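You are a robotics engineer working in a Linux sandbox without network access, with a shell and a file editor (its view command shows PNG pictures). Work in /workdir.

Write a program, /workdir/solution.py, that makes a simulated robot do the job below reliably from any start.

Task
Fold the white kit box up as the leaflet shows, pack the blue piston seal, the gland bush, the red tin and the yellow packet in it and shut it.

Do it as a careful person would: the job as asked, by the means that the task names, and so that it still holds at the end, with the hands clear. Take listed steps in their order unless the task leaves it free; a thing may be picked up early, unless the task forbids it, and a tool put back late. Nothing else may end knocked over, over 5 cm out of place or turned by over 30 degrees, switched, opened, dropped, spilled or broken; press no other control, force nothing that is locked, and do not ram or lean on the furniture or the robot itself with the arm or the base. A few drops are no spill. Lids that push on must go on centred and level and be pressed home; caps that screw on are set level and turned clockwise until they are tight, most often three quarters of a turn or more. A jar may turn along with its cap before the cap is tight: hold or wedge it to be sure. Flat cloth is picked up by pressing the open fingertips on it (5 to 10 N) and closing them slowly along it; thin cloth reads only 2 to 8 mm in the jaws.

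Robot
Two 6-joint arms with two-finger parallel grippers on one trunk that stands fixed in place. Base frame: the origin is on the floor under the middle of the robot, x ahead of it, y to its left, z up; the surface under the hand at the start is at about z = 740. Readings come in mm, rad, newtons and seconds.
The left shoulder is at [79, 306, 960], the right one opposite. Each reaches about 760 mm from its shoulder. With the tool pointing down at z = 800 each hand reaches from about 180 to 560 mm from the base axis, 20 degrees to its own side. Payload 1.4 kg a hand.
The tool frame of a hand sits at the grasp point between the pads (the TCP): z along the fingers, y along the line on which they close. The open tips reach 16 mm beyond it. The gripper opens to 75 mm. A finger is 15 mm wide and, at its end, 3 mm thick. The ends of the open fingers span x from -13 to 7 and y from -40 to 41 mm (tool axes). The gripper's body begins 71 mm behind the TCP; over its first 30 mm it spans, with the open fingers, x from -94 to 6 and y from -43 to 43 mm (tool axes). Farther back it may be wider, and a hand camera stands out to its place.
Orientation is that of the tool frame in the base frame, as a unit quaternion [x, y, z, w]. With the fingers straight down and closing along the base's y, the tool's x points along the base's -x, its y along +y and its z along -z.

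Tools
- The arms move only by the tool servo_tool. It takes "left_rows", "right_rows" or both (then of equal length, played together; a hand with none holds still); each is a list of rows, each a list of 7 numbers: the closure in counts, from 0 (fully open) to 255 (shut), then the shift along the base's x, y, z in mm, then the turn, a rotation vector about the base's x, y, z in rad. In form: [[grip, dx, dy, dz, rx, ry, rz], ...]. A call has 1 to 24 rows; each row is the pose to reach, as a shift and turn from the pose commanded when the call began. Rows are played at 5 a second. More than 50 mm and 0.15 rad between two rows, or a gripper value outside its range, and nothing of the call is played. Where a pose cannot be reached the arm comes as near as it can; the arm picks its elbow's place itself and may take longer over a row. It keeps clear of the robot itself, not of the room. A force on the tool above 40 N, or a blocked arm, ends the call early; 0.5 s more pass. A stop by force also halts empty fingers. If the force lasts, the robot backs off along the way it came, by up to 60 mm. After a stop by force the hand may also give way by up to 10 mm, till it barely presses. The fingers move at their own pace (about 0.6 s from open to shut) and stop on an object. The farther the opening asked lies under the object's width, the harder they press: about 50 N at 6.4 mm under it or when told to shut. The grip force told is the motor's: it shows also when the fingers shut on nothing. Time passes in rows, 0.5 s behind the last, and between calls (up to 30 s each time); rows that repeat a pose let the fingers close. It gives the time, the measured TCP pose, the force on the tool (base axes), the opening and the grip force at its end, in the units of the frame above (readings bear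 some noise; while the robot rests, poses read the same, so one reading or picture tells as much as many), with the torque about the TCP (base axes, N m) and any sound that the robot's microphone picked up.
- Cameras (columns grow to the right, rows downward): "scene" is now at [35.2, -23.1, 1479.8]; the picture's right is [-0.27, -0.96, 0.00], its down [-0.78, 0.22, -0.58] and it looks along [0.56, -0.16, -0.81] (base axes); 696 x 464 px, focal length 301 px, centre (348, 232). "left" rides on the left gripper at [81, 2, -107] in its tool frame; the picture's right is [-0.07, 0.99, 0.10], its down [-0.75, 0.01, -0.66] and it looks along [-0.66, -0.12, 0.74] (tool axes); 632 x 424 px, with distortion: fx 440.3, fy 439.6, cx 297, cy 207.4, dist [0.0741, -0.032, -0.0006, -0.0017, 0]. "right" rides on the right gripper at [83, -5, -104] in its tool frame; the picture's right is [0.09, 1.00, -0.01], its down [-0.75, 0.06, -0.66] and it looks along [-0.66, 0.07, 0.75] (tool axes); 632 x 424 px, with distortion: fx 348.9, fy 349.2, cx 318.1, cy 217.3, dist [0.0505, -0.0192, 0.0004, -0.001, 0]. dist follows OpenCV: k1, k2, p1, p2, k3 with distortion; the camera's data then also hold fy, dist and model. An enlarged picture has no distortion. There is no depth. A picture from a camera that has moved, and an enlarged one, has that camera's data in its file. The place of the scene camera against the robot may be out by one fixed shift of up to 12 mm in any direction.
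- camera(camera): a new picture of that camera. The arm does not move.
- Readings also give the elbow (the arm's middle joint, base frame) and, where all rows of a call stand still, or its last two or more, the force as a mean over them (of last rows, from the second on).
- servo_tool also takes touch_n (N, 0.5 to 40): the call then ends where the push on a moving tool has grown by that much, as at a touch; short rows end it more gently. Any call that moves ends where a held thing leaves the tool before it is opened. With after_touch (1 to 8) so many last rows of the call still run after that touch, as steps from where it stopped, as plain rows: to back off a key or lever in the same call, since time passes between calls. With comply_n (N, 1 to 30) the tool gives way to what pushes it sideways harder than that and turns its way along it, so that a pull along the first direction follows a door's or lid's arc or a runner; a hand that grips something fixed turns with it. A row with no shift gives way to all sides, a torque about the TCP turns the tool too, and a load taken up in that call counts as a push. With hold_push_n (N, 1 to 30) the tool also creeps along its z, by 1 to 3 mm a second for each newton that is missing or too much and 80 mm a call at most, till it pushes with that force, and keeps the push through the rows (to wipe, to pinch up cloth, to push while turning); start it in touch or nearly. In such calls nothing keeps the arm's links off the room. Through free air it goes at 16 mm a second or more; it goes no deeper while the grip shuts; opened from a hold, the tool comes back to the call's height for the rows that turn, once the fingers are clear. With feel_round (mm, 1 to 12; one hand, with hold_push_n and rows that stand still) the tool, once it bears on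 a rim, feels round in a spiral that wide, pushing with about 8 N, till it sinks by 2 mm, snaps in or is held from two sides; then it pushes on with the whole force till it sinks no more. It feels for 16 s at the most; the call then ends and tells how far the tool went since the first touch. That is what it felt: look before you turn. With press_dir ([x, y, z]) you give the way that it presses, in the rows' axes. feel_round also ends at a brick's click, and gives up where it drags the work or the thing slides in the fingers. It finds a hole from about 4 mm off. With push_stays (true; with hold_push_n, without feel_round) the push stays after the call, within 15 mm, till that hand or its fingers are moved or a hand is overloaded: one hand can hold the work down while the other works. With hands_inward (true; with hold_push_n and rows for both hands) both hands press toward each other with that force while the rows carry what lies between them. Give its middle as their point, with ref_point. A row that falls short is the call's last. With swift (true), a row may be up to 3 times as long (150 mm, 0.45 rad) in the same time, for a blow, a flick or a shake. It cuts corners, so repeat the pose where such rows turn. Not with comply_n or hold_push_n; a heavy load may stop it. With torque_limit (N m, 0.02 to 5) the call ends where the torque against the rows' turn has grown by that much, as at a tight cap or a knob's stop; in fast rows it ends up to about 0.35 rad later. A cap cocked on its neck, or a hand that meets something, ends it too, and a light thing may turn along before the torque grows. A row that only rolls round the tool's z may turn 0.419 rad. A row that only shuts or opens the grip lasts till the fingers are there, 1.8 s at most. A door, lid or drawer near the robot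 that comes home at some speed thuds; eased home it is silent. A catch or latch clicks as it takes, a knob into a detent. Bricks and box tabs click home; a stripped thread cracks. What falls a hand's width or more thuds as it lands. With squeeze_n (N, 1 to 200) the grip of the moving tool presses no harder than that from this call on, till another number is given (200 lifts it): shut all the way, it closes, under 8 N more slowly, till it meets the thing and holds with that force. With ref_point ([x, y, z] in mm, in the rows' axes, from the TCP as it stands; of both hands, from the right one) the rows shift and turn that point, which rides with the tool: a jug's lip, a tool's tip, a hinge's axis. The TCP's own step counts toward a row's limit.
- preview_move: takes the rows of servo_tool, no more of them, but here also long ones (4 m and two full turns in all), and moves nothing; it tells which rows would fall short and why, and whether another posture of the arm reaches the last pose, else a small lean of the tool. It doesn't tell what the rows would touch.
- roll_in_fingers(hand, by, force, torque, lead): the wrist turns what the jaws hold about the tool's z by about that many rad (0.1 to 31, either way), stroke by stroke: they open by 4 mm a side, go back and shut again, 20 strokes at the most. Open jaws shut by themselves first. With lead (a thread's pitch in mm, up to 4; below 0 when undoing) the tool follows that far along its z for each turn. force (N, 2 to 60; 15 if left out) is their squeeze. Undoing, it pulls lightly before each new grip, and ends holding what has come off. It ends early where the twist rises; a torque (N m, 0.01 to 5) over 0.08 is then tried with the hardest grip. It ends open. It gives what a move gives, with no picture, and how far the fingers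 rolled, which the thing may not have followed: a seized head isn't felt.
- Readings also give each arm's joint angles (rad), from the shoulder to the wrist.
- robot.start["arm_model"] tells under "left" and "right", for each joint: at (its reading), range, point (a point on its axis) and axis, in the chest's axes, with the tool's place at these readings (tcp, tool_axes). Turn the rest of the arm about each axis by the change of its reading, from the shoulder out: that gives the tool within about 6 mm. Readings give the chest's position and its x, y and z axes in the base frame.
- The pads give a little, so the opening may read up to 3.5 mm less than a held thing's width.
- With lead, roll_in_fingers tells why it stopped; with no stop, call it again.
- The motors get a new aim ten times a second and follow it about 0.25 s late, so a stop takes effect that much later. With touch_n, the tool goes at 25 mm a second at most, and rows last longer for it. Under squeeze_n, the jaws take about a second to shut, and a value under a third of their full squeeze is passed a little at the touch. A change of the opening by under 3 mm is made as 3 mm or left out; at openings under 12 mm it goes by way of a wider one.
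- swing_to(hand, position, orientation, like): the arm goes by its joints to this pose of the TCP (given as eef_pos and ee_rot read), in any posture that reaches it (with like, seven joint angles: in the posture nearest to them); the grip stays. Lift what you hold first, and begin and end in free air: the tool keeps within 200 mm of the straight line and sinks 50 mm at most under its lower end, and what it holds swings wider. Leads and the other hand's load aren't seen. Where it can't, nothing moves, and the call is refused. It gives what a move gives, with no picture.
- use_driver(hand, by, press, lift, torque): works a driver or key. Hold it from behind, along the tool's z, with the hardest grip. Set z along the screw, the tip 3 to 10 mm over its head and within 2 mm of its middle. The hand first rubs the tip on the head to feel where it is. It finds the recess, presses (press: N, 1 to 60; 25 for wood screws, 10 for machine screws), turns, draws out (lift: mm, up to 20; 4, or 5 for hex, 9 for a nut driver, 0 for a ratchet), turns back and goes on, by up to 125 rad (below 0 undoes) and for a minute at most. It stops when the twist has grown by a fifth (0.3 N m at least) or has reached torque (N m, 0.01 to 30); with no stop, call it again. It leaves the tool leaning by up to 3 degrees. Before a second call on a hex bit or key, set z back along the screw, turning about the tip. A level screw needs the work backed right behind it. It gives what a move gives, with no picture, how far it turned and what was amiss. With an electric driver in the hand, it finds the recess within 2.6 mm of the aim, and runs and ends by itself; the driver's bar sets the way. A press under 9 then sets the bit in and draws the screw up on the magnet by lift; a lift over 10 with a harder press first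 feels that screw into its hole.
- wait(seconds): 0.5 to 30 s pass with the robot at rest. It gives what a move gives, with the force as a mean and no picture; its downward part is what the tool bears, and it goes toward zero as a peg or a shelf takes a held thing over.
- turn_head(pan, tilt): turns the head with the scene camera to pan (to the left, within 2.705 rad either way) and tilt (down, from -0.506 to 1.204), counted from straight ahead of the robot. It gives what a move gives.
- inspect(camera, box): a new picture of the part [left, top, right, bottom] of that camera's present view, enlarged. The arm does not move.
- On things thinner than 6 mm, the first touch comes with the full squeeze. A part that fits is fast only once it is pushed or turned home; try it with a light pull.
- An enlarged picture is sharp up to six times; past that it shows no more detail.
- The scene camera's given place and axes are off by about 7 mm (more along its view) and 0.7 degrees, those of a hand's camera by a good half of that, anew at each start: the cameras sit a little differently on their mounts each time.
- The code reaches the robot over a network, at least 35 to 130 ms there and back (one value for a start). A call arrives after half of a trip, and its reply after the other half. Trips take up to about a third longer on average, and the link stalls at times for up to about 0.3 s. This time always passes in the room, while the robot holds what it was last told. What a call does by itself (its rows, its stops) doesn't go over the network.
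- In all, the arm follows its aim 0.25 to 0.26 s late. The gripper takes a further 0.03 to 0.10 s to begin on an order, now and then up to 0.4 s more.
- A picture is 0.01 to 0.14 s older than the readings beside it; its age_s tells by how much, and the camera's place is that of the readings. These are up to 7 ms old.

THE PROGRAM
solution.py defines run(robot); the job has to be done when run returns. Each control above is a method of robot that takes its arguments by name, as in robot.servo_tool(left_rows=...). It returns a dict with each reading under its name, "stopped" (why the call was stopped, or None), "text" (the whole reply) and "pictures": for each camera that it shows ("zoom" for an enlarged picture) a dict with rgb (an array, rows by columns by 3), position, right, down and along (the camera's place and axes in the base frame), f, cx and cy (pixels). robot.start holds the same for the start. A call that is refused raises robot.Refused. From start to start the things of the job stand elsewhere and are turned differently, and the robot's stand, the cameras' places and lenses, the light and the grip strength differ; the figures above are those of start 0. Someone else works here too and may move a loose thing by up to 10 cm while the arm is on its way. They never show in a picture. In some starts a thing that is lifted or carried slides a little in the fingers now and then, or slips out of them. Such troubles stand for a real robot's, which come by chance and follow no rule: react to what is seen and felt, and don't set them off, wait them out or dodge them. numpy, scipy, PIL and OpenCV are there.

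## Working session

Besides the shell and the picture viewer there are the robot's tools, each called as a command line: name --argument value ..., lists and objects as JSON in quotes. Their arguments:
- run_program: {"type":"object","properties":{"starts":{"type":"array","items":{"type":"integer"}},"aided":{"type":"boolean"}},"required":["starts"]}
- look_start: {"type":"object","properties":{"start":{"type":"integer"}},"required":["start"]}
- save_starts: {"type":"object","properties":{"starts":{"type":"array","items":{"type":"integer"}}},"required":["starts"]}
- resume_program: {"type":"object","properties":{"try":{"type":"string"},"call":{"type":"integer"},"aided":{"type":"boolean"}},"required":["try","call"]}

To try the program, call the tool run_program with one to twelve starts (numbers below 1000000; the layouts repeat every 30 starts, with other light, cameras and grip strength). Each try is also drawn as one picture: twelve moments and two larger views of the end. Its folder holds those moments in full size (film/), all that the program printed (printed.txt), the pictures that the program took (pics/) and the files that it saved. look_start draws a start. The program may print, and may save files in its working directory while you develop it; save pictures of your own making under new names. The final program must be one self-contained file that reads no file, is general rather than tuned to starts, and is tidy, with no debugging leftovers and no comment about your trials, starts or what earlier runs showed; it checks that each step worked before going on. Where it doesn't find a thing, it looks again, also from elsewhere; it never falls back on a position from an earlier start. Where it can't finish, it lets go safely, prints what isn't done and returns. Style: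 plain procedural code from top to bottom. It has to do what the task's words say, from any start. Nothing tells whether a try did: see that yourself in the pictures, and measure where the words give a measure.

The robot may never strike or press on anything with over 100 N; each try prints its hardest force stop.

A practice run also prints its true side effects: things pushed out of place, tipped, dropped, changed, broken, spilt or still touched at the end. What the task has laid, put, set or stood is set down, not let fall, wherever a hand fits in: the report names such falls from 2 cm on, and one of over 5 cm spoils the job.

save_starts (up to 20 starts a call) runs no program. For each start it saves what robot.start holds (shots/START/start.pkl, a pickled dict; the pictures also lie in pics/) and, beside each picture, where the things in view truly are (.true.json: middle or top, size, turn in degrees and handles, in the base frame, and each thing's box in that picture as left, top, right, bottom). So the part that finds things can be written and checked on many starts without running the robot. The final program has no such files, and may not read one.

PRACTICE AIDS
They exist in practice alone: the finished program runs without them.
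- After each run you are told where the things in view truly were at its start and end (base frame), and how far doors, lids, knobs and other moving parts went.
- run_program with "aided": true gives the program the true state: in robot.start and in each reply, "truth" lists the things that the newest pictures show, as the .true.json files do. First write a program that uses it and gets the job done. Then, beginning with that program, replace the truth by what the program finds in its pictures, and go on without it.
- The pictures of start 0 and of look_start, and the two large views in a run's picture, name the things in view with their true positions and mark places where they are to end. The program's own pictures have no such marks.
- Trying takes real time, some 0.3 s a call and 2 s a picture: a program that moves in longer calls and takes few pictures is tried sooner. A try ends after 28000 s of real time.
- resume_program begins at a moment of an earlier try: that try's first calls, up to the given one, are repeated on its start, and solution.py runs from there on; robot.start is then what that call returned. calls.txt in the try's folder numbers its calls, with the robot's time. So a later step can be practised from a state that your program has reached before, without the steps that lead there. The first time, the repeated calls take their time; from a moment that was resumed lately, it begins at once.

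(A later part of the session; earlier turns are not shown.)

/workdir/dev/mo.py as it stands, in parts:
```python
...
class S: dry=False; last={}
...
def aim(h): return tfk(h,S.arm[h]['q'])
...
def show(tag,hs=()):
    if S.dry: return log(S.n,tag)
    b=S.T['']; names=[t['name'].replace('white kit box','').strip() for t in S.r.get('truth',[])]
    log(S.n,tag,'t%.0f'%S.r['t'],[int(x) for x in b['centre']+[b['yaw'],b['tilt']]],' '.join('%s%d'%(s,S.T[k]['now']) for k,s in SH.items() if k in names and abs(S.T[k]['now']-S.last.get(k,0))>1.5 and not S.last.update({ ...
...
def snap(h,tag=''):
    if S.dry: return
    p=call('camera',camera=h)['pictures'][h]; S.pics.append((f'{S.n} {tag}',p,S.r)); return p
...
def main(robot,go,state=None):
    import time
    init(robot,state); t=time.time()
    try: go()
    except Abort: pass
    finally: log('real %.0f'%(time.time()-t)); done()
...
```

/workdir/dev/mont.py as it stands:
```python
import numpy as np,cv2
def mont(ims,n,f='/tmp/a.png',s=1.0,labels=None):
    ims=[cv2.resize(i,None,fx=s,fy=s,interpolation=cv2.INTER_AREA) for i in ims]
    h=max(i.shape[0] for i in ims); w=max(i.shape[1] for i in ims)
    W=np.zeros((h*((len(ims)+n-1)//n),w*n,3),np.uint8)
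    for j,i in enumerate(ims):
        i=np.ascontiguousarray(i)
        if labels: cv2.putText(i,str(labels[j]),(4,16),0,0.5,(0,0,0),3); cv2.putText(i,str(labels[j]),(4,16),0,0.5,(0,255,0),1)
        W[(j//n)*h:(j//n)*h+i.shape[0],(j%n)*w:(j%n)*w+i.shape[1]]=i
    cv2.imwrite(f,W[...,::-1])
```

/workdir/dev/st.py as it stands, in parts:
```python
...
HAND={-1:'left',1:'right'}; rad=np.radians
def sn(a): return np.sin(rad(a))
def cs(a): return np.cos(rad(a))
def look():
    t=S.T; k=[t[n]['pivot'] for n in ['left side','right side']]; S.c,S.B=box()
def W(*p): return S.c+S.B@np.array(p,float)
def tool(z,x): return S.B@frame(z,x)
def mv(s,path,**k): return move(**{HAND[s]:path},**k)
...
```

```bash
cd /workdir && cat dev/mo.py dev/st.py && cat solution.py
```

```text
from kin import *
import pickle,re
np.set_printoptions(precision=1,suppress=True,linewidth=200)
LAG=np.array([4,13,11,7,7,8])*1e-3
CAL16={'right':dict(off=np.radians([-0.05,-0.27,1.35,1.21,-0.09,-1.36]),sh=np.array([11.42,1.16,-.74])),'left':dict(off=np.radians([-0.31,-0.23,0.7,-1.09,-0.82,1.77]),sh=np.array([-1.52,1.8,.21]))}
TIP=np.array([0,0,16.]); DOWN=frame([0,0,-1],[-1,0,0]); Z=np.array([0,0,1.])
class S: dry=False; last={}
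class Abort(Exception): pass
def init(robot,state=None):
    S.robot=robot; S.r=robot.start; S.pics=[]; S.f=open('log.txt','w'); S.n=0; S.T={}; S.states={}; S.hist=[]
    if state:
        S.n=state[1]; S.arm,S.T,S.scene=pickle.load(open(f'/workdir/runs/{state[0]}/states.pkl','rb'))[state[1]]
    else:
        S.arm={}; S.scene=S.r['pictures']['scene']
        for h in ['left','right']:
            S.arm[h]=dict(m=model(S.r,h),cmd=pose(S.r,h),q=joints(S.r,h),lag=np.zeros(6),g=0,**CAL16[h])
    truth(S.r)
def truth(r):
    for t in r.get('truth',[]): S.T[t['name'].replace('white kit box','').strip()]=t
def log(*a): print(*a,file=S.f,flush=True)
def call(name,**k):
    S.states[S.n]=pickle.loads(pickle.dumps((S.arm,S.T,{k:v for k,v in S.scene.items() if k!='rgb'})))
    S.n+=1; r=getattr(S.robot,name)(**k); truth(r)
    if 't' in r: S.r=r; S.hist.append((S.n,name,k,{a:b for a,b in r.items() if a!='pictures'}))
    if r['stopped']: log('STOP',S.n,r['stopped'])
    if name not in('camera','inspect'):
      for l in r['text'].split('\n'):
        if l and not l.startswith(('stopped','t:','left_','right_','chest','head','left joints allow','stops so far','right joints allow')): log('NOTE',S.n,l[:200])
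    if 'out of reach' in r['text']: raise Abort
    return r
def done():
    S.states[S.n]=(S.arm,S.T,S.scene)
    pickle.dump(S.states,open('states.pkl','wb')); pickle.dump(S.pics,open('pics.pkl','wb')); pickle.dump(S.hist,open('hist.pkl','wb')); log('calls',S.n)
def tfk(h,q):
    a=S.arm[h]; p,R=fk(a['m'],q+a['off']); return p+a['sh']+R@TIP,R
def tik(h,p,R,q=None):
    a=S.arm[h]; q=a['q'] if q is None else q
    q,e=ik(a['m'],p-R@TIP-a['sh'],R,q+a['off']); return q-a['off'],e
def readq(h): return ik(S.arm[h]['m'],*pose(S.r,h),joints(S.r,h))[0]
def now(h): return tfk(h,readq(h))
def aim(h): return tfk(h,S.arm[h]['q'])
def push(h,q,F):
    m=S.arm[h]['m']; p,R,P,A,_=fk(m,q,True); return np.cross(A,p+R@(TIP+S.arm[h].get('o',0))-P)@F*1e-3/KP
def move(left=None,right=None,v=40,w=.13,df=3,**kw):
    """paths: lists of (tip,R[,grip[,force]])"""
    P={h:([p] if isinstance(p,tuple) else p) for h,p in [('left',left),('right',right)] if p is not None}
    cur={h:aim(h)+(S.arm[h]['g'],S.arm[h].get('F',np.zeros(3))) for h in P}; seq={h:[] for h in P}
    for k in range(max(map(len,P.values()))):
        nx={}
        for h in P:
            t=P[h][min(k,len(P[h])-1)]; nx[h]=(np.array(t[0],float),t[1],t[2] if len(t)>2 and t[2] is not None else cur[h][2],np.array(t[3],float) if len(t)>3 else np.zeros(3))
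        n=max(max(np.linalg.norm(nx[h][0]-cur[h][0])/v,np.linalg.norm(lg(nx[h][1]@cur[h][1].T))/w,np.linalg.norm(nx[h][3]-cur[h][3])/df) for h in P); n=max(1,int(np.ceil(n-1e-3)))
        for h in P:
            d=lg(nx[h][1]@cur[h][1].T); mix=lambda j,i:cur[h][j]+(nx[h][j]-cur[h][j])*i/n
            seq[h]+=[(mix(0,i),rv(d*i/n)@cur[h][1],mix(2,i),mix(3,i)) for i in range(1,n+1)]
        cur=nx
    n=len(seq[list(P)[0]]); plan=[]; A={h:dict(a) for h,a in S.arm.items()}; tr={}
    for i in range(n):
        for h in A:
            a=A[h]=dict(A[h])
            if h in P:
                p,R,a['g'],a['F']=seq[h][i]; q,e=tik(h,p,R,a['q'])
                if e>1: log('IK',h,p,'%.1f'%e,np.round(q,2).tolist())
                a['lag']=np.clip(a['lag']+2*(q-a['q']),-LAG,LAG); a['q']=q
            d=push(h,a['q'],a.get('F',np.zeros(3))); tr.setdefault(h,[]).append((a['q'],a['q']+d,a['g']))
            a['cmd']=fk(a['m'],np.clip(a['q']+a['lag']+d,a['m']['rng'][:,0]+.005,a['m']['rng'][:,1]-.005))
        plan.append(dict(A))
    if S.dry: check(tr)
    i=0; hs=list(P); stops=0
    while i<n:
        rows={h:[] for h in hs}; idx=[]; last={h:S.arm[h]['cmd'] for h in hs}
        for j in range(i,n):
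            d={h:(plan[j][h]['cmd'][0]-last[h][0],lg(plan[j][h]['cmd'][1]@last[h][1].T)) for h in hs}
            m=int(max(max(np.linalg.norm(a)/48,np.linalg.norm(b)/.135) for a,b in d.values()))+1
            if len(idx)+m>24 or (idx and max(np.linalg.norm(r[-1][4:]) for r in rows.values())>1.4): break
            for h in hs:
                c0=S.arm[h]['cmd']
                rows[h]+=[[float(x) for x in [round(plan[j][h]['g']),*(last[h][0]+d[h][0]*k/m-c0[0]),*lg(rv(d[h][1]*k/m)@last[h][1]@c0[1].T)]] for k in range(1,m+1)]; last[h]=plan[j][h]['cmd']
            idx+=[j]*m
        r=call('servo_tool',**{h+'_rows':v for h,v in rows.items()},**kw)
        j=idx[min(len(idx),int(re.search(r'row (\d+)',r['stopped']).group(1)))-1] if r['stopped'] and 'row' in r['stopped'] else idx[-1]
        for h in hs: S.arm[h]=dict(plan[j][h])
        i=j+1
        if r['stopped']:
            for h in S.arm: S.arm[h]['cmd']=pose(r,h)
            stops+=1
            if 'left the tool' not in r['stopped'] or stops>3: break
            hs=list(S.arm); i=j
    return r
def G(mm): return 255*(1-mm/75)
def box():
    b=S.T['']; t=[x for k,x in S.T.items() if k in('left side','right side')]
    return np.array(b['foot_top_z'][0]*Z+[b['centre'][0],b['centre'][1],0]),rv([0,0,np.radians(b['yaw'])])
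SH={'left side':'L','right side':'R','left front ear':'LF','right front ear':'RF','left back ear':'LB','right back ear':'RB','front wall':'F','wall top':'T','inner wall':'I','back wall':'B','lid':'Lid','left lid wing':'LW','right lid wing':'RW','lid flap':'Fl'}
def show(tag,hs=()):
    if S.dry: return log(S.n,tag)
    b=S.T['']; names=[t['name'].replace('white kit box','').strip() for t in S.r.get('truth',[])]
    log(S.n,tag,'t%.0f'%S.r['t'],[int(x) for x in b['centre']+[b['yaw'],b['tilt']]],' '.join('%s%d'%(s,S.T[k]['now']) for k,s in SH.items() if k in names and abs(S.T[k]['now']-S.last.get(k,0))>1.5 and not S.last.update({k:S.T[k]['now']})),*['| %s err %s F %s g%.1f'%(h[0],now(h)[0]-aim(h)[0],np.array(S.r[h+'_wrist_force']),S.r[h+'_finger_gap']) for h in hs])
def head(pan,tilt):
    call('turn_head',pan=pan,tilt=tilt); S.scene=call('camera',camera='scene')['pictures']['scene']
def zoom(P,w,tag=''):
    if S.dry: return
    p=S.scene; d=np.array(P)-p['position']; z=d@p['along']; u,v=p['cx']+p['f']*(d@p['right'])/z,p['cy']+p['f']*(d@p['down'])/z; w=w*p['f']/z
    p=call('inspect',camera='scene',box=[u-w,v-w*2/3,u+w,v+w*2/3])['pictures']['zoom']; S.pics.append((f'{S.n} {tag}',p,S.r)); return p
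def snap(h,tag=''):
    if S.dry: return
    p=call('camera',camera=h)['pictures'][h]; S.pics.append((f'{S.n} {tag}',p,S.r)); return p
def wait(s): return call('wait',seconds=s)

KP=np.array([80,80,80,10,10,10.])
def resync(h):
    a=S.arm[h]; r=wait(1); q=readq(h); J,p,R=jac(a['m'],q)
    a['q']=q-J.T@np.r_[np.array(r[h+'_mean force'])*1e-3,r[h+'_moment']]/KP; a['lag']=np.zeros(6); a['cmd']=fk(a['m'],a['q'])
def hzoom(h,pt,w,tag=''):
    from vis0 import proj,camR
    if 'cam' not in S.arm[h]:
        p=call('camera',camera=h)['pictures'][h]; t,R=pose(S.r,h); S.arm[h]['cam']=({k:v for k,v in p.items() if k!='rgb'},(p['position']-t)@R+{'left':[5.8,5.6,-1.5],'right':[4.5,-.5,-3.5]}[h],R.T@camR(p))
    u,v=proj(*S.arm[h]['cam'],np.array([pt],float))[0]
    p=call('inspect',camera=h,box=[u-w,v-w*2/3,u+w,v+w*2/3])['pictures']['zoom']; S.pics.append((f'{S.n} {tag}',p,S.r)); return p

def check(tr):
    from col import armcloud,adist,sub,body
    n=max(map(len,tr.values())); W=[]
    for h,a in S.arm.items(): tr.setdefault(h,[(a['q'],a['q']+push(h,a['q'],a.get('F',np.zeros(3))),a['g'])]*n)
    for i in sorted(set(range(0,n,2))|{n-1}):
        C=[[armcloud(S.arm[h]['m'],tr[h][i][k],75*(1-tr[h][i][2]/255)) for h in S.arm] for k in (0,1)]; ks=['w1','w5','w6','cam','fore']
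        W.append((adist(*C[0])+(i,),adist(sub(C[1][0],ks),sub(C[1][1],ks))+(i,),min(body(c) for c in C[1])+(i,),min((round(np.degrees(np.minimum(tr[h][i][1]-S.arm[h]['m']['rng'][:,0],S.arm[h]['m']['rng'][:,1]-tr[h][i][1]))[j]),h,j,i) for h in S.arm for j in range(6))))
    out=[(t,min(w[k] for w in W)) for k,(t,lim) in enumerate([('real',22),('cmd',18),('body',24),('joint',4)]) if min(w[k] for w in W)[0]<lim]
    if out: log('  CLOSE',S.n+1,*out)
class Fake:
    def __init__(s,start): s.start=start
    def __getattr__(s,k): return lambda **a:dict(s.start,stopped=None,text='',truth=[])
def main(robot,go,state=None):
    import time
    init(robot,state); t=time.time()
    try: go()
    except Abort: pass
    finally: log('real %.0f'%(time.time()-t)); done()
def anchor(h,k=.8):
    if S.dry: return
    a=S.arm[h]; a['cmd']=fk(a['m'],a['q']+a['lag']+k*(readq(h)-a['q']))
from mo import *
import time
HAND={-1:'left',1:'right'}; rad=np.radians
def sn(a): return np.sin(rad(a))
def cs(a): return np.cos(rad(a))
def look():
    t=S.T; k=[t[n]['pivot'] for n in ['left side','right side']]; S.c,S.B=box()
def W(*p): return S.c+S.B@np.array(p,float)
def tool(z,x): return S.B@frame(z,x)
def mv(s,path,**k): return move(**{HAND[s]:path},**k)
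def up(s,z=75,g=None):
    p,R=aim(HAND[s]); return [(p,R,g),(np.r_[p[:2],max(p[2],S.c[2]+z)],R,g)]
def hold(s,x,y,N=20,a=31,b=12,c=25):
    R=tool([-s*sn(a),sn(b),-cs(a)],[s*sn(c),-cs(c),0])
    mv(s,up(s)+[(W(x,y,75),R,255),(W(x,y,20),R),(W(x,y,10),R),(W(x,y,4),R),(W(x,y,4),R,255,-N*Z)],df=5); look()
def park(s):
    mv(s,up(s)+[(W(s*190,-20,100),tool([0,0,-1],[0,-1,0]))])
def lift(s,hinge,out,L,xs,N=15,Ft=6.5,top=40,tilt=15,down=5,tag=''):
    out=S.B@out; R=frame(-out*sn(tilt)-Z*cs(tilt),S.B@xs); o=-10*R[:,1]*np.sign(R[:,1]@out); g=G(20); H=W(*hinge)
    hp,hR=aim(HAND[-s]); hF=S.arm[HAND[-s]]['F']
    far=np.linalg.norm((aim(HAND[s])[0]-H-out*L)[:2])>40
    P=(up(s)+[(H+out*(L+12)+75*Z+o,R,g)] if far else [])+[(H+out*(L+10)+z*Z+o,R,g) for z in (20,12,6)]
    P+=[(H+out*(L+7)+o,R),(H+out*(L+7)+o,R,g,-3*Z),(H+out*(L+5)+o,R,g,-3*Z)]+[(H+out*L+o,R,g,-k*out-3*Z) for k in (2,4,6,8,8)]+[(H+out*L+o,R,g,-N*out-down*Z)]
    for a in rad(np.r_[0,np.linspace(0,top,int(top/4)+1)]):
        Q=rv(np.cross(out,Z)*a); P.append((H+Q@out*L+o,R,g,Q@(-N*out+Ft*Z*min(1,a/.2))))
    r=move(**{HAND[s]:P,HAND[-s]:[(hp,hR,None,hF-(.4*p[3]*[1,1,0] if len(p)>3 else 0)) for p in P]}); show('lift'+tag,[HAND[s]])
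    ok=S.dry or np.linalg.norm(S.r[HAND[s]+'_wrist_force'])>4
    move(**{HAND[s]:[(P[-1][0]+out*8,R),(H+out*(L+20)+(L*sn(top)+8)*Z+o,R,g)],HAND[-s]:(hp,hR,None,hF)},df=6); look(); return ok
def side(s,top=165,F=4):
    for k in range(4):
        if lift(s,[s*86.5,0,0],[s,0,0],44.5,[0,-1,0]): break
    else: raise Abort
    R=tool([-s*sn(30),0,-cs(30)],[0,-1,0])
    mv(s,[(W(s*145,0,30),R,255),(W(s*145,0,12),R),(W(s*140,0,4),R),(W(s*125,0,4),R)]+[(W(s*(86.5+34*cs(t)+5*sn(t)),0,1+34*sn(t)-5*cs(t)),R,None,np.interp(t,[125,top],[4,F])*S.B@[-s*sn(t),0,cs(t)]) for t in np.linspace(25,top,13)]); show('over',[HAND[s]])
    mv(s,(aim(HAND[s])[0]+S.B@[s*30,0,50],R),v=15); look(); show('rel')
def ear(s,e):
    P=[]
    for a in np.linspace(-45,172,14):
        l=np.interp(a,[40,130],[.36,0]); r=44 if e>0 else 42
        R=tool([-s*l,sn(20),-cs(20)],[0,-1,0]) if e>0 else tool([-s*l,0,-1],[s*sn(35),cs(35),0])
        P.append((W(s*(90-r*sn(a)),e*(71+r*cs(a)),14),R,255,(a>0)*1.5*S.B@[-s*cs(a),-e*sn(a),0]))
    mv(s,up(s)+[(P[0][0]+60*Z,P[0][1],255)])
    mv(s,P,v=20); show('ear',[HAND[s]])
    mv(s,[(P[-2][0],R),(P[-3][0]+60*Z,R)],v=20); show('rel'); look()
def wall(s):
    R=tool([-s*sn(25),0,-cs(25)],[0,-1,0])
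    mv(s,up(s)+[(W(s*135,0,75),R),(W(s*135,0,22),R),(W(s*110,0,25),R),(W(s*90,0,28),R,255,S.B@[-s*2,0,0]),(W(s*90,0,28),R,255,S.B@[-s*2,0,0]),(W(s*110,0,35),R),(W(s*135,0,75),R)],v=25); show('wall')
def stiff(h):
    a=S.arm[h]; p,R,P,A,_=fk(a['m'],a['q'],True); J=np.cross(A,p+R@TIP-P); return np.linalg.inv(J.T@(J/KP[:,None])*1e-3)
def track(s,P,top=8,gain=.5,axes=(1,1,1),tag='',pics=0):
    h=HAND[s]; Fi=np.zeros(3)
    for k,(p,R,g,f) in enumerate(P):
        mv(s,(p+.4*(f+Fi),R,g,f+Fi),v=8); show('%s%d %s'%(tag,k,((f+Fi)@S.B).round().astype(int)),[h])
        if not S.dry:
            Fi=Fi+gain*stiff(h)@S.B@((aim(h)[0]-now(h)[0])@S.B*axes); Fi*=min(1,top/np.linalg.norm(Fi))
        if pics and k%pics==pics-1: snap(h)
def mat(F,T,I,m,o=2):
    a=np.cumsum([F,T,I]); return -74-cs(a)@[45,6.9,m]-o*sn(a[2]),sn(a)@[45,6.9,m]-o*cs(a[2])
def front(s):
    lift(s,[s*48,-74,0],[0,-1,0],96,[s,0,0],N=13,Ft=3.5,top=28); show('rel')
    if not S.dry and sum(S.T[k]['now'] for k in ['front wall','wall top','inner wall'])<12: raise Abort
def carry(s):
    x=s*25; T=lambda t:tool([-s*.4,sn(t),-cs(t)],[s,0,0]); R=T(20)
    g=lambda f,t,d=18:W(x,-74-45*cs(f)-d*sn(t),45*sn(f)+d*cs(t))
    mv(s,[(W(x,-152,70),R,G(60)),(W(x,-152,17),R),(W(x,-140,17),R,G(45)),(g(0,20),R,G(20)),(g(0,20),R,G(8))],v=20); show('near',[HAND[s]])
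    mv(s,[(g(0,20),R,255)]*2); show('grip',list(S.arm))
    mv(s,[(g(f,t),T(t),255,S.B@[0,k*sn(f),k*cs(f)]) for f,t,k in [(20,20,5),(40,17,5),(60,10,4),(88,0,4),(88,0,4)]],v=6); show('carried',[HAND[s]])
    mv(s,[(g(88,0),T(0)),(g(60,0),T(10),G(30)),(g(60,0)+50*Z,T(19),G(30))],v=15); show('rel')
def clamp(s,y=20,N=28,b=14):
    R=tool([0,sn(b),-cs(b)],[0,-1,0]); mv(s,up(s)+[(W(s*92,y,75),R,G(40)),(W(s*92,y,25),R),(W(s*90,y,8),R),(W(s*87,y,5),R,G(12)),(W(s*86,y,3),R,G(12),-N*Z)],df=5)
    mv(s,[(W(s*86,y,3),R,255,-N*Z)]*2); look(); show('clamp',[HAND[s]])
def roll(s,A0,m=29,k0=0):
    h=HAND[s]
    def at(yz,xo,zo,lead=15,pit=18,f=(0,0,0)):
        c=np.array([-s*(xo-45),-lead,yz[1]-zo]); g=np.linalg.norm(c); c=c/g; g=min(g,75); z=np.array([0,sn(pit),-cs(pit)]); z=unit(z-c*(z@c)); x=np.cross(c,z); x*=-np.sign(x[1])
        return W(*(np.r_[s*45,yz]-c*g/2)),tool(z,x),G(g),S.B@[-s*f[0],f[1],f[2]]
    F,T,I=A0
    if not k0: mv(s,up(s,110)+[at((mat(F,T,I,m,22)[0],115),108,85,15,10)]+[at(mat(F,T,I,m,o),108,30,15,12) for o in (22,15,8)],v=20)
    P=[at(mat(f,T+3,I,m,6),xo,36,lead,f=(fx,.7,0)) for f,xo,lead,fx in [(62,110,20,0),(72,108,22,0),(76,88,25,2.5)]]
    P+=[at(mat(*a,m,o),87,zo,lead,pit,f) for a,o,zo,lead,pit,f in [((84,T+10,I+3),5,32,22,18,(3,1,-1)),((90,T+20,I+5),4,27,18,18,(3,1,-3)),((90,85,8),3,22,14,16,(3,0,-5)),((90,95,15),3,16,10,14,(3,-1,-7)),((90,95,30),4,12,5,12,(3,-2,-7)),((90,95,43),5,9,0,10,(3,-4,-6)),((90,92,58),6,6,0,6,(3,-6,-5)),((90,90,72),7,6,0,3,(3,-7,-5)),((90,80,85),6,7,0,2,(3,-8,-1)),((90,65,105),5,9,0,2,(3,-9,2)),((90,60,115),4,10,0,2,(3,-10,4)),((90,60,120),4,10,0,2,(3,-11,5)),((90,75,107),4,9,0,2,(3,-11,0)),((90,90,92),4,7,0,2,(3,-11,-4)),((90,100,82),4,5,0,2,(3,-11,-8))]]
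    track(s,P[k0:],top=3,axes=(0,1,1),tag='r',pics=4)
    mv(s,[at((-55,14),92,8,0,0),at((-35,30),100,20,0,8),at((-25,80),100,70,0,15)],v=10); show('rel'); snap(h)
import sys; sys.path.insert(0,'/workdir/dev')
from st import *
def run(robot): main(robot,go,('038_start16',66))
def go():
    look(); roll(-1,(43,25,0),k0=11)
```

```bash
cd /workdir && for r in 017 018 020 021 022 023 024 025; do echo == $r; cut -c1-150 runs/${r}_start16/log.txt | head -24; done
```

```text
== 017
[[-148.0, 173.0], [-88.0, 118.0], [2.0, 175.0], [-88.0, 88.0], [2.0, 178.0], [-118.0, 118.0]]
3 press t4 [361, 7, 735, -92, 0]  | r err [-2.3 -2.2 -1.6] F [0.4 0.4 8. ] g74.8
4 drag t6 [415, 5, 735, -92, 0]  | r err [10.2 -0.5 -1.4] F [-3.9 -1.3  4.7] g75.1
5 up t8 [416, 5, 735, -92, 0] 
6 hold t13 [416, 5, 735, -92, 0]  | r err [-14.2  -5.  -13. ] F [-0.4  1.6 25.7] g0.0
7 lift 14 10 t18 [416, 5, 735, -92, 0] L13 | l err [ 1.2 -6.7  3.3] F [ 0.7  9.5 -3.1] g21.5
9 lift 14 14 t23 [416, 5, 735, -92, 0] L13 | l err [ 2.3 -8.2  3.8] F [-0.2 14.1 -3.8] g21.8
11 lift 14 18 t29 [416, 5, 735, -92, 0] L12 | l err [-0.1 -9.7  3.5] F [ 1.  16.9 -1.5] g22.0
13 lift 24 10 t34 [416, 5, 735, -92, 0] L13 LB0 | l err [-1.5 -6.9  3.7] F [-2.2 10.8 -3. ] g21.5
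15 lift 24 14 t39 [416, 5, 735, -92, 0] L13 LB0 | l err [ 0.6 -8.5  3.9] F [ 2.3 13.1 -2.8] g21.5
17 lift 24 18 t45 [416, 4, 735, -92, 0] L13 LB0 | l err [ 0.4 -8.8  4.4] F [ 0.1 16.  -1.4] g22.0
19 lift 34 10 t50 [416, 4, 735, -92, 0] LF0 LB0 | l err [ -8.4 -46.7  30.3] F [ 0.4  0.6 -1.4] g20.6
21 lift 34 14 t55 [416, 4, 735, -92, 0] L13 LF0 LB0 | l err [-4.1 -8.   6.6] F [-0.8 13.8 -2.1] g21.5
23 lift 34 18 t61 [416, 3, 735, -92, 0] LF0 LB0 F0 | l err [-23.  -73.2  42. ] F [ 0.5  0.1 -0.5] g20.6
26 hold t72 [416, 3, 735, -92, 0] LF0 LB0 F0 | l err [-13.5   8.2 -10.4] F [-1.2 -0.5 27. ] g0.0
27 lift 14 10 t77 [416, 3, 735, -92, 0] R12 LF0 LB0 F0 | r err [-0.2  7.   2.3] F [ 0.  -8.5 -3.5] g20.9
29 lift 14 14 t82 [416, 3, 735, -92, 0] R16 LF0 LB0 F0 | r err [-0.1  9.2  5.6] F [  0.3 -13.3  -1.4] g21.2
31 lift 14 18 t87 [416, 3, 735, -92, 0] R14 LF0 LB0 F0 | r err [-0.3 10.   3. ] F [ -1.8 -16.2  -1.3] g21.5
33 lift 24 10 t93 [416, 3, 735, -92, 0] R15 LF0 LB0 F0 | r err [-1.8  7.   4. ] F [-0.4 -9.9 -3.2] g20.9
35 lift 24 14 t98 [416, 3, 735, -92, 0] R14 LF0 LB0 F0 | r err [0.7 8.6 3.7] F [  0.1 -13.9  -1.1] g20.9
37 lift 24 18 t103 [416, 3, 735, -92, 0] R18 LF0 LB0 F0 | r err [ 0.7 10.6  6.9] F [ -0.3 -16.   -0.5] g21.2
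39 lift 34 10 t109 [416, 3, 735, -92, 0] R20 LF0 LB0 F0 | r err [-0.5  8.7  5.8] F [ 0.9 -7.9 -3.3] g20.6
41 lift 34 14 t114 [416, 3, 735, -92, 0] R24 LF0 LB0 F0 | r err [-1.7 11.6  7.8] F [ -1.3 -11.9  -0.9] g20.9
43 lift 34 18 t119 [416, 3, 735, -92, 0] R52 LF0 LB0 F0 | r err [-2.8 36.7  8.9] F [-0.3 -6.9 -7.5] g20.9
== 018
8 lift t21 [416, 5, 735, -92, 0] L69 LB0 | l err [ -0.9 -21.   11.6] F [1.5 7.2 6.2] g20.9
10 over t26 [416, 5, 735, -92, 0] L136 LF-3 LB-3 | l err [-1.7  8.   5.7] F [-3.1  4.4  8.2] g0.0
15 lift t45 [416, 5, 735, -92, 0] L69 R3 LF-1 LB-1 | r err [ 3.9 65.7 17.7] F [-0.4 -0.2 -0.8] g20.3
17 over t50 [416, 5, 735, -92, 0] L69 R3 LF-1 LB-1 | r err [ -5.3  -5.4 -10.7] F [-2.3 -0.6  0.1] g0.0
NOTE 21 right hand out of reach, approached as far as the arm can: row 10 (row 10: the arm would meet the other arm; short by 4.0 mm and 0.0 rad)
22 ear t65 [416, 5, 735, -92, 0] L69 R3 LF-1 LB-1 | r err [ -9.1 -12.8  -2.4] F [-0.7 -1.4  0.1] g0.0
NOTE 24 right hand out of reach, approached as far as the arm can: row 1 (row 1: the arm would meet the other arm; short by 19.0 mm and 0.017 rad)
25 rel t68 [416, 5, 735, -92, 0] L69 R3 LF-1 LB-1
NOTE 26 right hand out of reach, approached as far as the arm can: row 2 (row 2: the arm would meet the other arm; short by 33.0 mm and 0.017 rad)
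NOTE 28 right hand out of reach, approached as far as the arm can: row 1 (row 1: the arm would meet the other arm; short by 11.0 mm and 0.14 rad)
29 ear t73 [416, 5, 735, -92, 0] L69 R3 LF-1 LB-1 | r err [ -9.7 -12.5  -3. ] F [-0.5 -1.8 -0.2] g0.0
NOTE 31 right hand out of reach, approached as far as the arm can: row 1 (row 1: the arm would meet the other arm; short by 8.0 mm and 0.14 rad)
32 rel t75 [416, 5, 735, -92, 0] L69 R3 LF-1 LB-1
36 ear t91 [416, 5, 735, -92, 0] L61 R3 LF-1 LB172 | l err [ 2.3 -5.   2. ] F [ 1.9 -2.  -0.3] g0.0
37 rel t92 [416, 5, 735, -92, 0] L60 R3 LF-1 LB90
39 ear t101 [416, 5, 735, -92, 0] L55 R3 LF172 LB88 | l err [-1.3 -5.1  0.2] F [ 1.4 -2.1 -0.8] g0.0
40 rel t103 [416, 5, 735, -92, 0] L55 R3 LF92 LB88
43 held t112 [417, 5, 735, -92, 0] L55 R3 LF89 LB88
NOTE 45 left hand out of reach, approached as far as the arm can: row 8 (row 8: the arm would meet the other arm; short by 9.0 mm and 0.0 rad)
46 lift t121 [417, 5, 735, -92, 0] L55 R3 LF89 LB88 F2 T1 I0 | l err [-55.7  18.  -30.3] F [-10.7   0.3  -0.7] g20.9
NOTE 47 left hand out of reach, approached as far as the arm can: row 1 (row 1: the arm would meet the other arm; short by 18.0 mm and 0.017 rad)
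NOTE 49 left hand out of reach, approached as far as the arm can: row 9 (row 9: the arm would meet the other arm; short by 11.0 mm and 0.0 rad)
50 up t128 [419, 4, 735, -93, 0] L55 R3 LF89 LB88 T0 I0 | l err [-3.6  4.6 -3.5] F [-0.6  0.1 -1. ] g0.0
NOTE 52 left hand out of reach, approached as far as the arm can: row 1 (row 1: the arm would meet the other arm; short by 33.0 mm and 0.035 rad)
== 020
7 hold t18 [416, 5, 735, -92, 0]  | r err [-11.7  -6.  -13. ] F [ 3.   0.7 26.2] g0.0
9 lift t26 [416, 5, 735, -92, 0] L35 | l err [-0.7 -5.2 -2.2] F [ 0.9 14.9  4.7] g21.8
11 over t33 [416, 5, 735, -92, 0] L142 LF-15 LB-15 | l err [-1.   9.   3.5] F [-1.8  6.7 17.2] g0.0
12 rel t34 [416, 5, 735, -92, 0] L74 LF-3 LB-3
16 lift t50 [416, 5, 735, -92, 0] L73 R58 LF-3 LB-3 | r err [ 0.2 18.2  8.8] F [  0.3 -10.2   7. ] g20.9
18 over t57 [416, 5, 735, -92, 0] L73 R141 LF-3 RF-13 LB-3 RB-13 | r err [-0.8 -7.   2.7] F [ 0.3 -5.6 15. ] g0.0
19 rel t58 [416, 5, 735, -92, 0] L73 R74 LF-3 RF-2 LB-3 RB-2
22 pinch t68 [421, 6, 735, -91, 0] L73 R95 LF-3 RF3 LB-3 RB-2 T0 I0 | r err [-10.2  -7.3   0. ] F [ 0.8 -0.2 -0.6] g9.3
23 rel t70 [421, 6, 735, -91, 0] L73 R73 LF-3 RF3 LB-3 RB-2 T0 I0
25 pinch t76 [417, 6, 735, -93, 0] L73 R85 LF-3 LB-3 RB92 F0 T0 I0 | r err [28.6  5.8 12.5] F [5.1 0.8 0.6] g10.4
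26 rel t78 [417, 6, 735, -93, 0] L73 R73 LF-3 RF3 LB-3 RB61 F0 T0 I0
30 pinch t91 [416, 5, 735, -92, 0] L84 R73 LF-3 RF3 LB167 RB60 F0 T0 I0 | l err [10.8 -0.8  5.5] F [ 3.2 -1.3  1. ] g9.0
31 rel t92 [416, 5, 735, -92, 0] L68 R73 LF-3 RF3 LB88 RB60 F0 T0 I0
33 pinch t98 [416, 5, 735, -92, 0] L87 R73 LF165 RF3 LB87 RB60 T0 I0 | l err [-8.9 -0.7  3.9] F [ 1.  -1.7  1.8] g10.4
34 rel t100 [416, 5, 735, -92, 0] L71 R73 LF87 RF3 LB87 RB60 T0 I0
37 held t106 [416, 5, 735, -92, 0] L71 R73 LF86 RF3 LB87 RB60 T0 I0
39 lift t116 [417, 5, 735, -93, 0] L71 R61 LF86 RF3 LB87 RB60 F0 T0 I0 | l err [ 47.9 -13.5  10.9] F [-1.5  0.4 -0.1] g20.3
42 lift t123 [417, 4, 735, -93, 0] L71 R61 LF86 RF3 LB87 RB60 F0 T18 I-1 | l err [ 47.4 -14.2  12.5] F [-0.6  1.5 -1.2] g20.3
45 lift t131 [417, 4, 735, -93, 0] L71 R61 LF86 RF3 LB87 RB60 F0 T35 I0 | l err [ 44.5 -14.9  10.8] F [-0.8  0.6 -0.8] g20.3
48 lift t139 [417, 4, 735, -93, 0] L71 R61 LF86 RF3 LB87 RB60 F0 T36 I0 | l err [ 47.6 -14.2  12.4] F [-1.4  2.1 -0.3] g20.3
real 199
calls 49
== 021
22 ear t72 [416, 5, 735, -92, 0] L73 R52 LF-3 RF172 LB-3 RB-2 | r err [-0.5  0.3  0.6] F [-1.1  2.6  0.9] g0.0
23 rel t73 [416, 5, 735, -92, 0] L73 R56 LF-3 RF91 LB-3 RB-2
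25 ear t82 [416, 5, 735, -92, 0] L73 R59 LF-3 RF89 LB-3 RB172 | r err [-2.9  1.   0.6] F [ 1.7  3.3 -0.1] g0.0
26 rel t84 [416, 5, 735, -92, 0] L73 R58 LF-3 RF89 LB-3 RB90
27 wall t88 [416, 5, 735, -92, 0] L73 R73 LF-3 RF89 LB-3 RB89
31 ear t103 [416, 5, 735, -92, 0] L54 R73 LF172 RF89 LB-3 RB89 | l err [ 1.1 -1.   1.3] F [ 1.1 -3.8  0. ] g0.0
32 rel t105 [416, 5, 735, -92, 0] L57 R73 LF90 RF89 LB-3 RB89
34 ear t114 [416, 5, 735, -92, 0] L59 R73 LF89 RF89 LB172 RB89 | l err [-2.9 -0.4  1. ] F [ 0.6 -2.4  0. ] g0.0
35 rel t116 [416, 5, 735, -92, 0] L59 R73 LF89 RF89 LB91 RB89
36 wall t120 [416, 5, 735, -92, 0] L74 R73 LF89 RF89 LB90 RB89
38 held t126 [416, 5, 735, -92, 0] L74 R73 LF89 RF89 LB90 RB89
NOTE 41 left hand out of reach, approached as far as the arm can: row 17 (row 17: the arm would meet the other arm; short by 5.0 mm and 0.017 rad)
real 119
calls 41
== 022
40 lift t136 [416, 5, 735, -92, 0] L74 R73 LF89 RF89 LB90 RB89 | l err [19.6 -7.   2.1] F [-1.4  1.4 -1.8] g18.8
41 rel t137 [416, 5, 735, -92, 0] 
42 near t140 [416, 5, 735, -92, 0]  | l err [ 0.6 -1.3 -0.2] F [-0.6  0.3  1.2] g7.8
43 grip t141 [416, 5, 735, -92, 0]  | l err [ 0.7 -1.2 -0.2] F [-0.7  0.8 -0.1] g0.0
45 f10 t142 [416, 5, 735, -92, 0]  | l err [ 18.7 -16.5  18.3] F [-0.4 -0.6 -1.8] g0.0
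46 f20 t144 [416, 5, 735, -92, 0]  | l err [ 23.4 -20.   23.4] F [-0.4  0.3 -1.3] g0.0
47 f35 t145 [416, 5, 735, -92, 0]  | l err [ 31.4 -18.6  25.3] F [-0.3 -0.5 -1. ] g0.0
48 f50 t146 [416, 5, 735, -92, 0]  | l err [ 35.7 -17.7  25.4] F [-1.9  0.8  0.3] g0.0
49 f70 t148 [416, 5, 735, -92, 0]  | l err [ 37.6 -13.3  18.5] F [-1.7  0.8  0.3] g0.0
50 f90 t149 [416, 5, 735, -92, 0]  | l err [38.8 -9.3 12.2] F [-2.5  1.3  0.1] g0.0
52 rel t151 [416, 5, 735, -92, 0] 
real 40
calls 53
== 023
39 above t130 [416, 5, 735, -92, 0] L74 R73 LF89 RF89 LB90 RB89 | l err [ 0.1  1.6 -1. ] F [0.4 0.5 0.4] g18.3
40 down t132 [416, 5, 735, -92, 0]  | l err [-2.4  2.1  0.4] F [-0.7 -0.4 10.4] g20.9
43 6/7 t133 [416, 5, 735, -92, 0]  | l err [-6.1  2.5  0.9] F [-10.3   2.8   9.8] g21.8
45 6/3 t134 [417, 5, 735, -92, 0]  | l err [1.6 0.6 1.5] F [-5.9  0.8  2.6] g19.4
47 10/5 t135 [417, 5, 735, -92, 0]  | l err [2.8 0.8 1.4] F [-9.6  2.1  6.7] g19.7
49 10/0 t136 [417, 5, 735, -92, 0]  | l err [3.2 0.7 2. ] F [-8.8  2.4  1. ] g19.7
51 a5 t137 [417, 5, 735, -92, 0]  | l err [3.4 0.6 0.3] F [-7.5  0.3 -1.4] g19.7
53 a10 t138 [417, 5, 735, -92, 0] F2 T1 | l err [3.2 0.5 1.5] F [-9.5  1.1 -2.2] g19.7
54 a15 t139 [417, 5, 735, -92, 0] I2 | l err [2.5 0.5 0.4] F [-8.3  1.4 -0.8] g19.7
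56 a20 t140 [417, 5, 735, -92, 0] T3 | l err [ 1.6  0.7 -1.7] F [-9.3  1.4 -1.5] g19.7
57 a30 t141 [417, 5, 735, -92, 0] F6 T6 I5 | l err [-0.7  1.  -3.3] F [-8.5  3.2 -0.8] g19.7
59 a45 t142 [417, 5, 735, -92, 0]  | l err [ -7.3   1.4 -10.3] F [-8.1  2.   0.1] g19.7
real 31
calls 59
== 024
NOTE 40 left hand out of reach, approached as far as the arm can: row 18 (row 18: the arm would meet the other arm; short by 6.0 mm and 0.017 rad)
real 15
calls 40
== 025
40 lift t135 [417, 5, 735, -92, 0] L74 R73 LF89 RF89 LB90 RB89 T55 I16 | l err [25.3 -0.3  8.3] F [-5.6  1.8  0.9] g19.1
41 rel t136 [417, 5, 735, -92, 0] T24 I0
STOP 42 stopped in row 10 (left hand): the held thing left the tool; the commanded pose is now the measured one
NOTE 42 stopped in row 10 (left hand): the held thing left the tool; the commanded pose is now the measured one
44 near t143 [417, 5, 735, -92, 0] T49 I14 | l err [ 2.6 -3.   2.9] F [-1.  -0.4  0.6] g6.7
45 grip t144 [417, 5, 735, -93, 0] T52 I16 | l err [-0.8  1.9  0.5] F [ 0.2 -0.7  1.3] g2.0
47 f10 t145 [420, 5, 735, -92, 0] F11 T46 I10 | l err [3.6 1.3 3. ] F [-2.8  1.1 -2.2] g2.0
48 f20 t146 [421, 4, 738, -92, 2] F14 T43 I9 B2 | l err [4.1 0.5 4.3] F [-3.4  1.4 -2.9] g2.0
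49 f35 t148 [424, 5, 739, -92, 3] F20 T39 I7 | l err [4.5 1.4 2.7] F [-4.   1.8 -2.7] g2.0
50 f60 t149 [430, 6, 740, -92, 4] F43 T28 I3 | l err [7.2 2.2 3.7] F [-5.5  1.8 -0.3] g2.0
51 f90 t151 [448, 4, 739, -92, 3] F58 T24 | l err [11.4  1.1  1.7] F [-5.3  0.6 -0.8] g2.0
53 rel t154 [447, 4, 735, -93, 0] F26 T26 I5 B0
55 up t156 [450, 4, 735, -93, 0]  | l err [16.9 -8.   9.8] F [-2.2  2.1  0.5] g0.0
57 roll 0 t157 [450, 4, 735, -93, 0]  | l err [27.4 -9.4 16. ] F [-1.7  1.2  0.8] g6.1
58 roll 20 t159 [450, 4, 735, -93, 0]  | l err [30.5 -6.2 15. ] F [-1.7  0.9  0.7] g17.1
60 roll 40 t160 [450, 4, 735, -93, 0]  | l err [22.5 -3.   6.6] F [-1.8 -0.5  0.6] g27.0
61 roll 60 t161 [450, 4, 735, -93, 0]  | l err [12.   1.  -1.2] F [ 0.5 -0.7  0.2] g33.9
63 roll 80 t162 [450, 7, 735, -93, 0] LF86 F23 | l err [ -5.   11.5 -11.7] F [-0.7 -0.1  1.2] g38.0
64 roll 100 t163 [450, 7, 735, -93, 0] F17 | l err [-4.9 11.2 -9.8] F [-1.3  0.5  0.6] g38.0
66 roll 120 t164 [450, 6, 735, -93, 0] F19 | l err [ 0.2  3.8 -5.2] F [-2.8  0.3  0.5] g31.9
67 roll 140 t165 [450, 6, 735, -93, 0]  | l err [ 4.3 -1.6  0.3] F [-2.1  1.1  0.1] g24.9
69 roll 160 t167 [450, 6, 735, -93, 0]  | l err [ 4.1 -2.5  1.9] F [-2.1  1.4  0.2] g15.9
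70 roll 175 t168 [450, 7, 735, -93, 0] F17 | l err [ 2.7 -2.3  0.4] F [ 0.9  0.  -0.2] g7.8
real 72
```

```bash
cd /workdir && cat runs/038_start16/log.txt | cut -c1-170; cat runs/039_start16/log.txt | cut -c1-170; python3 - <<'E'
import json,glob
f=glob.glob('shots/16/**/*scene*.true.json',recursive=True)[0]
d=json.load(open(f))
d=d if isinstance(d,list) else d.get('things',d)
for t in d:
    if 'kit' in t['name'] and any(k in t['name'] for k in ['inner','flap','left side']) or t['name']=='white kit box': print(t)
E
```

```text
42 lift t140 [436, 4, 735, -92, 0] L73 R73 LF88 RF89 LB90 RB89 T27 I2 | l err [ 61.  -20.4  24.4] F [-0.8 -1.  -1.6] g18.8
43 rel t142 [436, 4, 735, -92, 0] 
STOP 44 stopped in row 10 (left hand): the held thing left the tool; the commanded pose is now the measured one
45 near t146 [437, 4, 735, -92, 0] T49 I12 | l err [-3.7  2.6 -0.9] F [-2.3  2.4  2.1] g7.2
46 grip t147 [437, 4, 735, -92, 0] T54 I14 | l err [-0.3  2.3  0.3] F [-3.5  1.6  3.6] g2.3 | r err [ -6.5  -4.8 -10.7] F [ 1.5 -0.2 25. ] g0.0
47 carried t151 [437, 4, 735, -92, 0] F78 T15 I-2 | l err [-3.1  3.3 -0.8] F [-4.9  1.1  0.4] g2.3
48 rel t153 [437, 4, 735, -92, 0] F37 T28 I4
52 clamp t169 [437, 0, 735, -92, 0] R89 | r err [-11.8  -5.2 -12.7] F [ 0.2 -0.2 28.8] g2.9
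54 r0 [0 1 0] t175 [437, -1, 735, -92, 0] F57 T40 I7 | l err [-1.7 -0.4 -0.2] F [-2.5  0.2  0.7] g74.5
55 r1 [0 1 0] t176 [437, -1, 735, -92, 0] F66 | l err [-0.9 -0.1 -1.1] F [-2.3  0.5  0.4] g74.5
56 r2 [2 1 0] t177 [437, -1, 735, -92, 0] L92 F67 | l err [-1.6 -0.7  2.1] F [-4.8  2.2  2. ] g65.8
57 r3 [ 3  1 -1] t178 [437, -1, 735, -92, 0] F77 T46 | l err [-1.  -0.5  0.8] F [-3.7  2.3  1.7] g65.0
59 r4 [ 3  1 -4] t179 [437, -1, 735, -92, 0] F84 T55 I11 | l err [-0.6  0.3 -1.3] F [-1.9  1.   3.1] g61.2
60 r5 [ 3  0 -5] t180 [437, -1, 735, -92, 0] L89 F90 T87 I13 | l err [-1.9  0.9 -2. ] F [-1.2  4.5  5.2] g49.6
61 r6 [ 3 -1 -7] t181 [437, -1, 735, -92, 0] T98 I17 | l err [-1.  -0.8 -0.5] F [2.8 2.5 5.3] g49.6
62 r7 [ 3 -2 -7] t182 [437, -1, 735, -92, 0] I24 | l err [ 5.7 -2.2 -0.3] F [4.  1.9 4.3] g46.7
64 r8 [ 3 -4 -5] t183 [437, -1, 735, -92, 0] I28 | l err [ 5.8 -1.9  1.5] F [6.1 2.9 3.3] g47.0
65 r9 [ 3 -6 -4] t184 [436, -1, 735, -92, 0] I35 | l err [ 3.6 -2.2  3.5] F [4.4 3.  4.6] g47.0
66 r10 [ 3 -7 -5] t185 [435, -1, 735, -91, 0] I57 | l err [-1.7 -2.3  0.5] F [6.3 3.2 5.4] g44.1
67 r11 [ 3 -7 -5] t186 [435, -1, 735, -91, 0]  | l err [ 1.3 -3.   1.1] F [5.2 3.7 6. ] g44.1
69 r12 [ 3 -8 -6] t187 [433, -2, 735, -90, 0] F88 I61 | l err [ 1.8 -4.9  0.3] F [8.1 4.3 6.1] g44.1
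70 rel t190 [433, -2, 735, -90, 0] L74 F51 T56 I30
real 106
calls 71
67 r0 [ 3 -8 -1] t186 [431, -3, 735, -89, 0] L90 R90 LF89 RF89 LB90 RB89 F89 T97 I60 | l err [-4.7 -4.1  1.7] F [5.7 3.4 0.3] g44.1
68 r1 [ 3 -9  1] t187 [428, -4, 735, -88, 0]  | l err [-7.9 -7.1  6.9] F [8.5 2.2 0.6] g44.1
69 r2 [ 4 -9  1] t188 [427, -4, 735, -87, 0]  | l err [-6.  -7.5  8.3] F [6.8 2.7 1.5] g44.1
70 r3 [  4 -10   2] t188 [425, -5, 735, -86, 0]  | l err [-6.7 -8.9  9.8] F [10.9  1.7  1.9] g44.1
72 r4 [  4 -10  -3] t190 [425, -5, 735, -86, 0]  | l err [-6.6 -8.9 10.7] F [7.3 4.  6. ] g44.1
73 r5 [  4 -10  -7] t191 [425, -5, 735, -86, 0]  | l err [-3.1 -8.3  4.2] F [9.1 3.4 7.7] g44.1
74 r6 [  4 -10 -11] t192 [424, -5, 735, -86, 0]  | l err [-2.3 -6.7 -2.6] F [12.4  1.3 13.6] g43.8
75 rel t195 [424, -5, 735, -86, 0] L74 F50 T56 I33
real 24
calls 76
{'name': 'white kit box', 'centre': [361.0, 7.0, 735.0], 'size': [173.0, 148.0, 3.0], 'yaw': -92.0, 'tilt': 0, 'foot_top_z': [734.0, 737.0], 'box': [275, 195, 357, 262]}
{'name': 'white kit box left side', 'centre': [365.0, 116.0, 735.0], 'moves': 'turns', 'axis': [1.0, -0.04, 0.0], 'pivot': [364.0, 93.0, 735.0], 'now': 0.0, 'shut_open': [90.0, 0.0], 'box': [257, 204, 278, 264]}
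{'name': 'white kit box inner wall', 'centre': [213.0, 13.0, 735.0], 'handles': [[199.0, 13.0, 735.0]], 'moves': 'turns', 'axis': [0.04, 1.0, 0.0], 'pivot': [235.0, 12.0, 735.0], 'now': 0.0, 'shut_open': [90.0, 0.0], 'box': [281, 275, 360, 305]}
```

```bash
cd /workdir && cat > solution.py <<'E'
import sys; sys.path.insert(0,'/workdir/dev')
from st import *
def run(robot): main(robot,go,('020_start16',11))
def go():
    look(); s=-1; R=tool([-s*sn(20),0,-cs(20)],[0,-1,0])
    for t,F in [(150,10),(155,16),(165,21),(172,26)]:
        mv(s,[(W(s*(86.5+36*cs(t)+5*sn(t)),0,1+36*sn(t)-5*cs(t)),R,None,F*S.B@[-s*sn(t)*.5,0,cs(t)])]*2); show('over',['left'])
    snap('left')
    mv(s,[(aim('left')[0],R),(aim(HAND[s])[0]+S.B@[s*30,0,50],R)],v=15); look(); show('rel')
E
cat dev/dry.py dev/v.py dev/kin.py
```

```text
import sys,os,pickle,json; sys.path[:0]=['/workdir/dev','/workdir']
import mo,solution
os.makedirs('/tmp/dry',exist_ok=True); os.chdir('/tmp/dry'); mo.S.dry=True
s=pickle.load(open('/workdir/shots/16/start.pkl','rb'))
solution.run(mo.Fake(s)); print(open('log.txt').read().replace('\n',' ; ').replace(';   CLOSE','\nCLOSE').replace("'",''))
import sys,glob,pickle; sys.path.insert(0,'/workdir/dev')
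from mont import *
a=sys.argv[1:]
d=sorted(glob.glob('/workdir/runs/*'),key=lambda s:int(s.split('/')[-1].split('_')[0]))[-1] if not a or a[0]=='-' else glob.glob('/workdir/runs/%03d_*'%int(a[0]))[0]
print(d)
if len(a)<4: print(open(d+'/log.txt').read())
P=pickle.load(open(d+'/pics.pkl','rb'))
if len(a)>3: P=[p for p in P if any(t in p[0] for t in a[3].split(','))]
import os; os.system('rm -f /tmp/a.png')
if P: mont([p[1]['rgb'] for p in P],int(a[1]) if len(a)>1 else 3,s=float(a[2]) if len(a)>2 else .6,labels=[p[0] for p in P])
import numpy as np
from scipy.spatial.transform import Rotation as Rot
J6=[0,1,3,4,5,6]
def rv(v): return Rot.from_rotvec(v).as_matrix()
def lg(R): return Rot.from_matrix(R).as_rotvec()
def unit(v):
    v=np.asarray(v,float); return v/np.linalg.norm(v)
def rod(a,t):
    K=np.array([[0,-a[2],a[1]],[a[2],0,-a[0]],[-a[1],a[0],0]])
    return np.eye(3)+np.sin(t)*K+(1-np.cos(t))*K@K
def model(start,h):
    m=start['arm_model'][h]; c=np.array([0,0,960.])
    return dict(at=np.array(m['at'])[J6],rng=np.array(m['range'])[J6],pt=np.array(m['point'])[J6]+c,ax=np.array([unit(a) for a in np.array(m['axis'])[J6]]),tcp=np.array(m['tcp'])+c,R=Rot.from_matrix(np.array(m['tool_axes']).T).as_matrix())
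def fk(m,q,full=False):
    R=np.eye(3); t=np.zeros(3); P=[];A=[];F=[]
    for i in range(6):
        P.append(R@m['pt'][i]+t); A.append(R@m['ax'][i])
        Q=rod(m['ax'][i],q[i]-m['at'][i]); t=t+R@(m['pt'][i]-Q@m['pt'][i]); R=R@Q; F.append((R,t))
    p=R@m['tcp']+t; Rt=R@m['R']
    if full: return p,Rt,np.array(P),np.array(A),F
    return p,Rt
def jac(m,q):
    p,R,P,A,_=fk(m,q,True)
    return np.vstack([np.cross(A,p-P).T,A.T]),p,R
def ik(m,p,R,q,n=40):
    q=np.array(q,float); W=np.r_[1,1,1,200,200,200]
    for _ in range(n):
        J,p0,R0=jac(m,q); e=np.r_[p-p0,lg(R@R0.T)]*W
        if np.abs(e).max()<0.02: break
        J=J*W[:,None]; d=np.linalg.solve(J.T@J+25*np.eye(6),J.T@e)
        d*=min(1,0.4/np.abs(d).max()); q=np.clip(q+d,m['rng'][:,0],m['rng'][:,1])
    return q,np.abs(e).max()
def frame(z,x):
    z=unit(z); x=np.asarray(x,float); x=unit(x-z*(x@z)); return np.c_[x,np.cross(z,x),z]
def pose(r,h): return np.array(r[h+'_eef_pos'],float),Rot.from_quat(r[h+'_ee_rot']).as_matrix()
def joints(r,h): return np.array(r[h+'_joint angles'])[J6]
```

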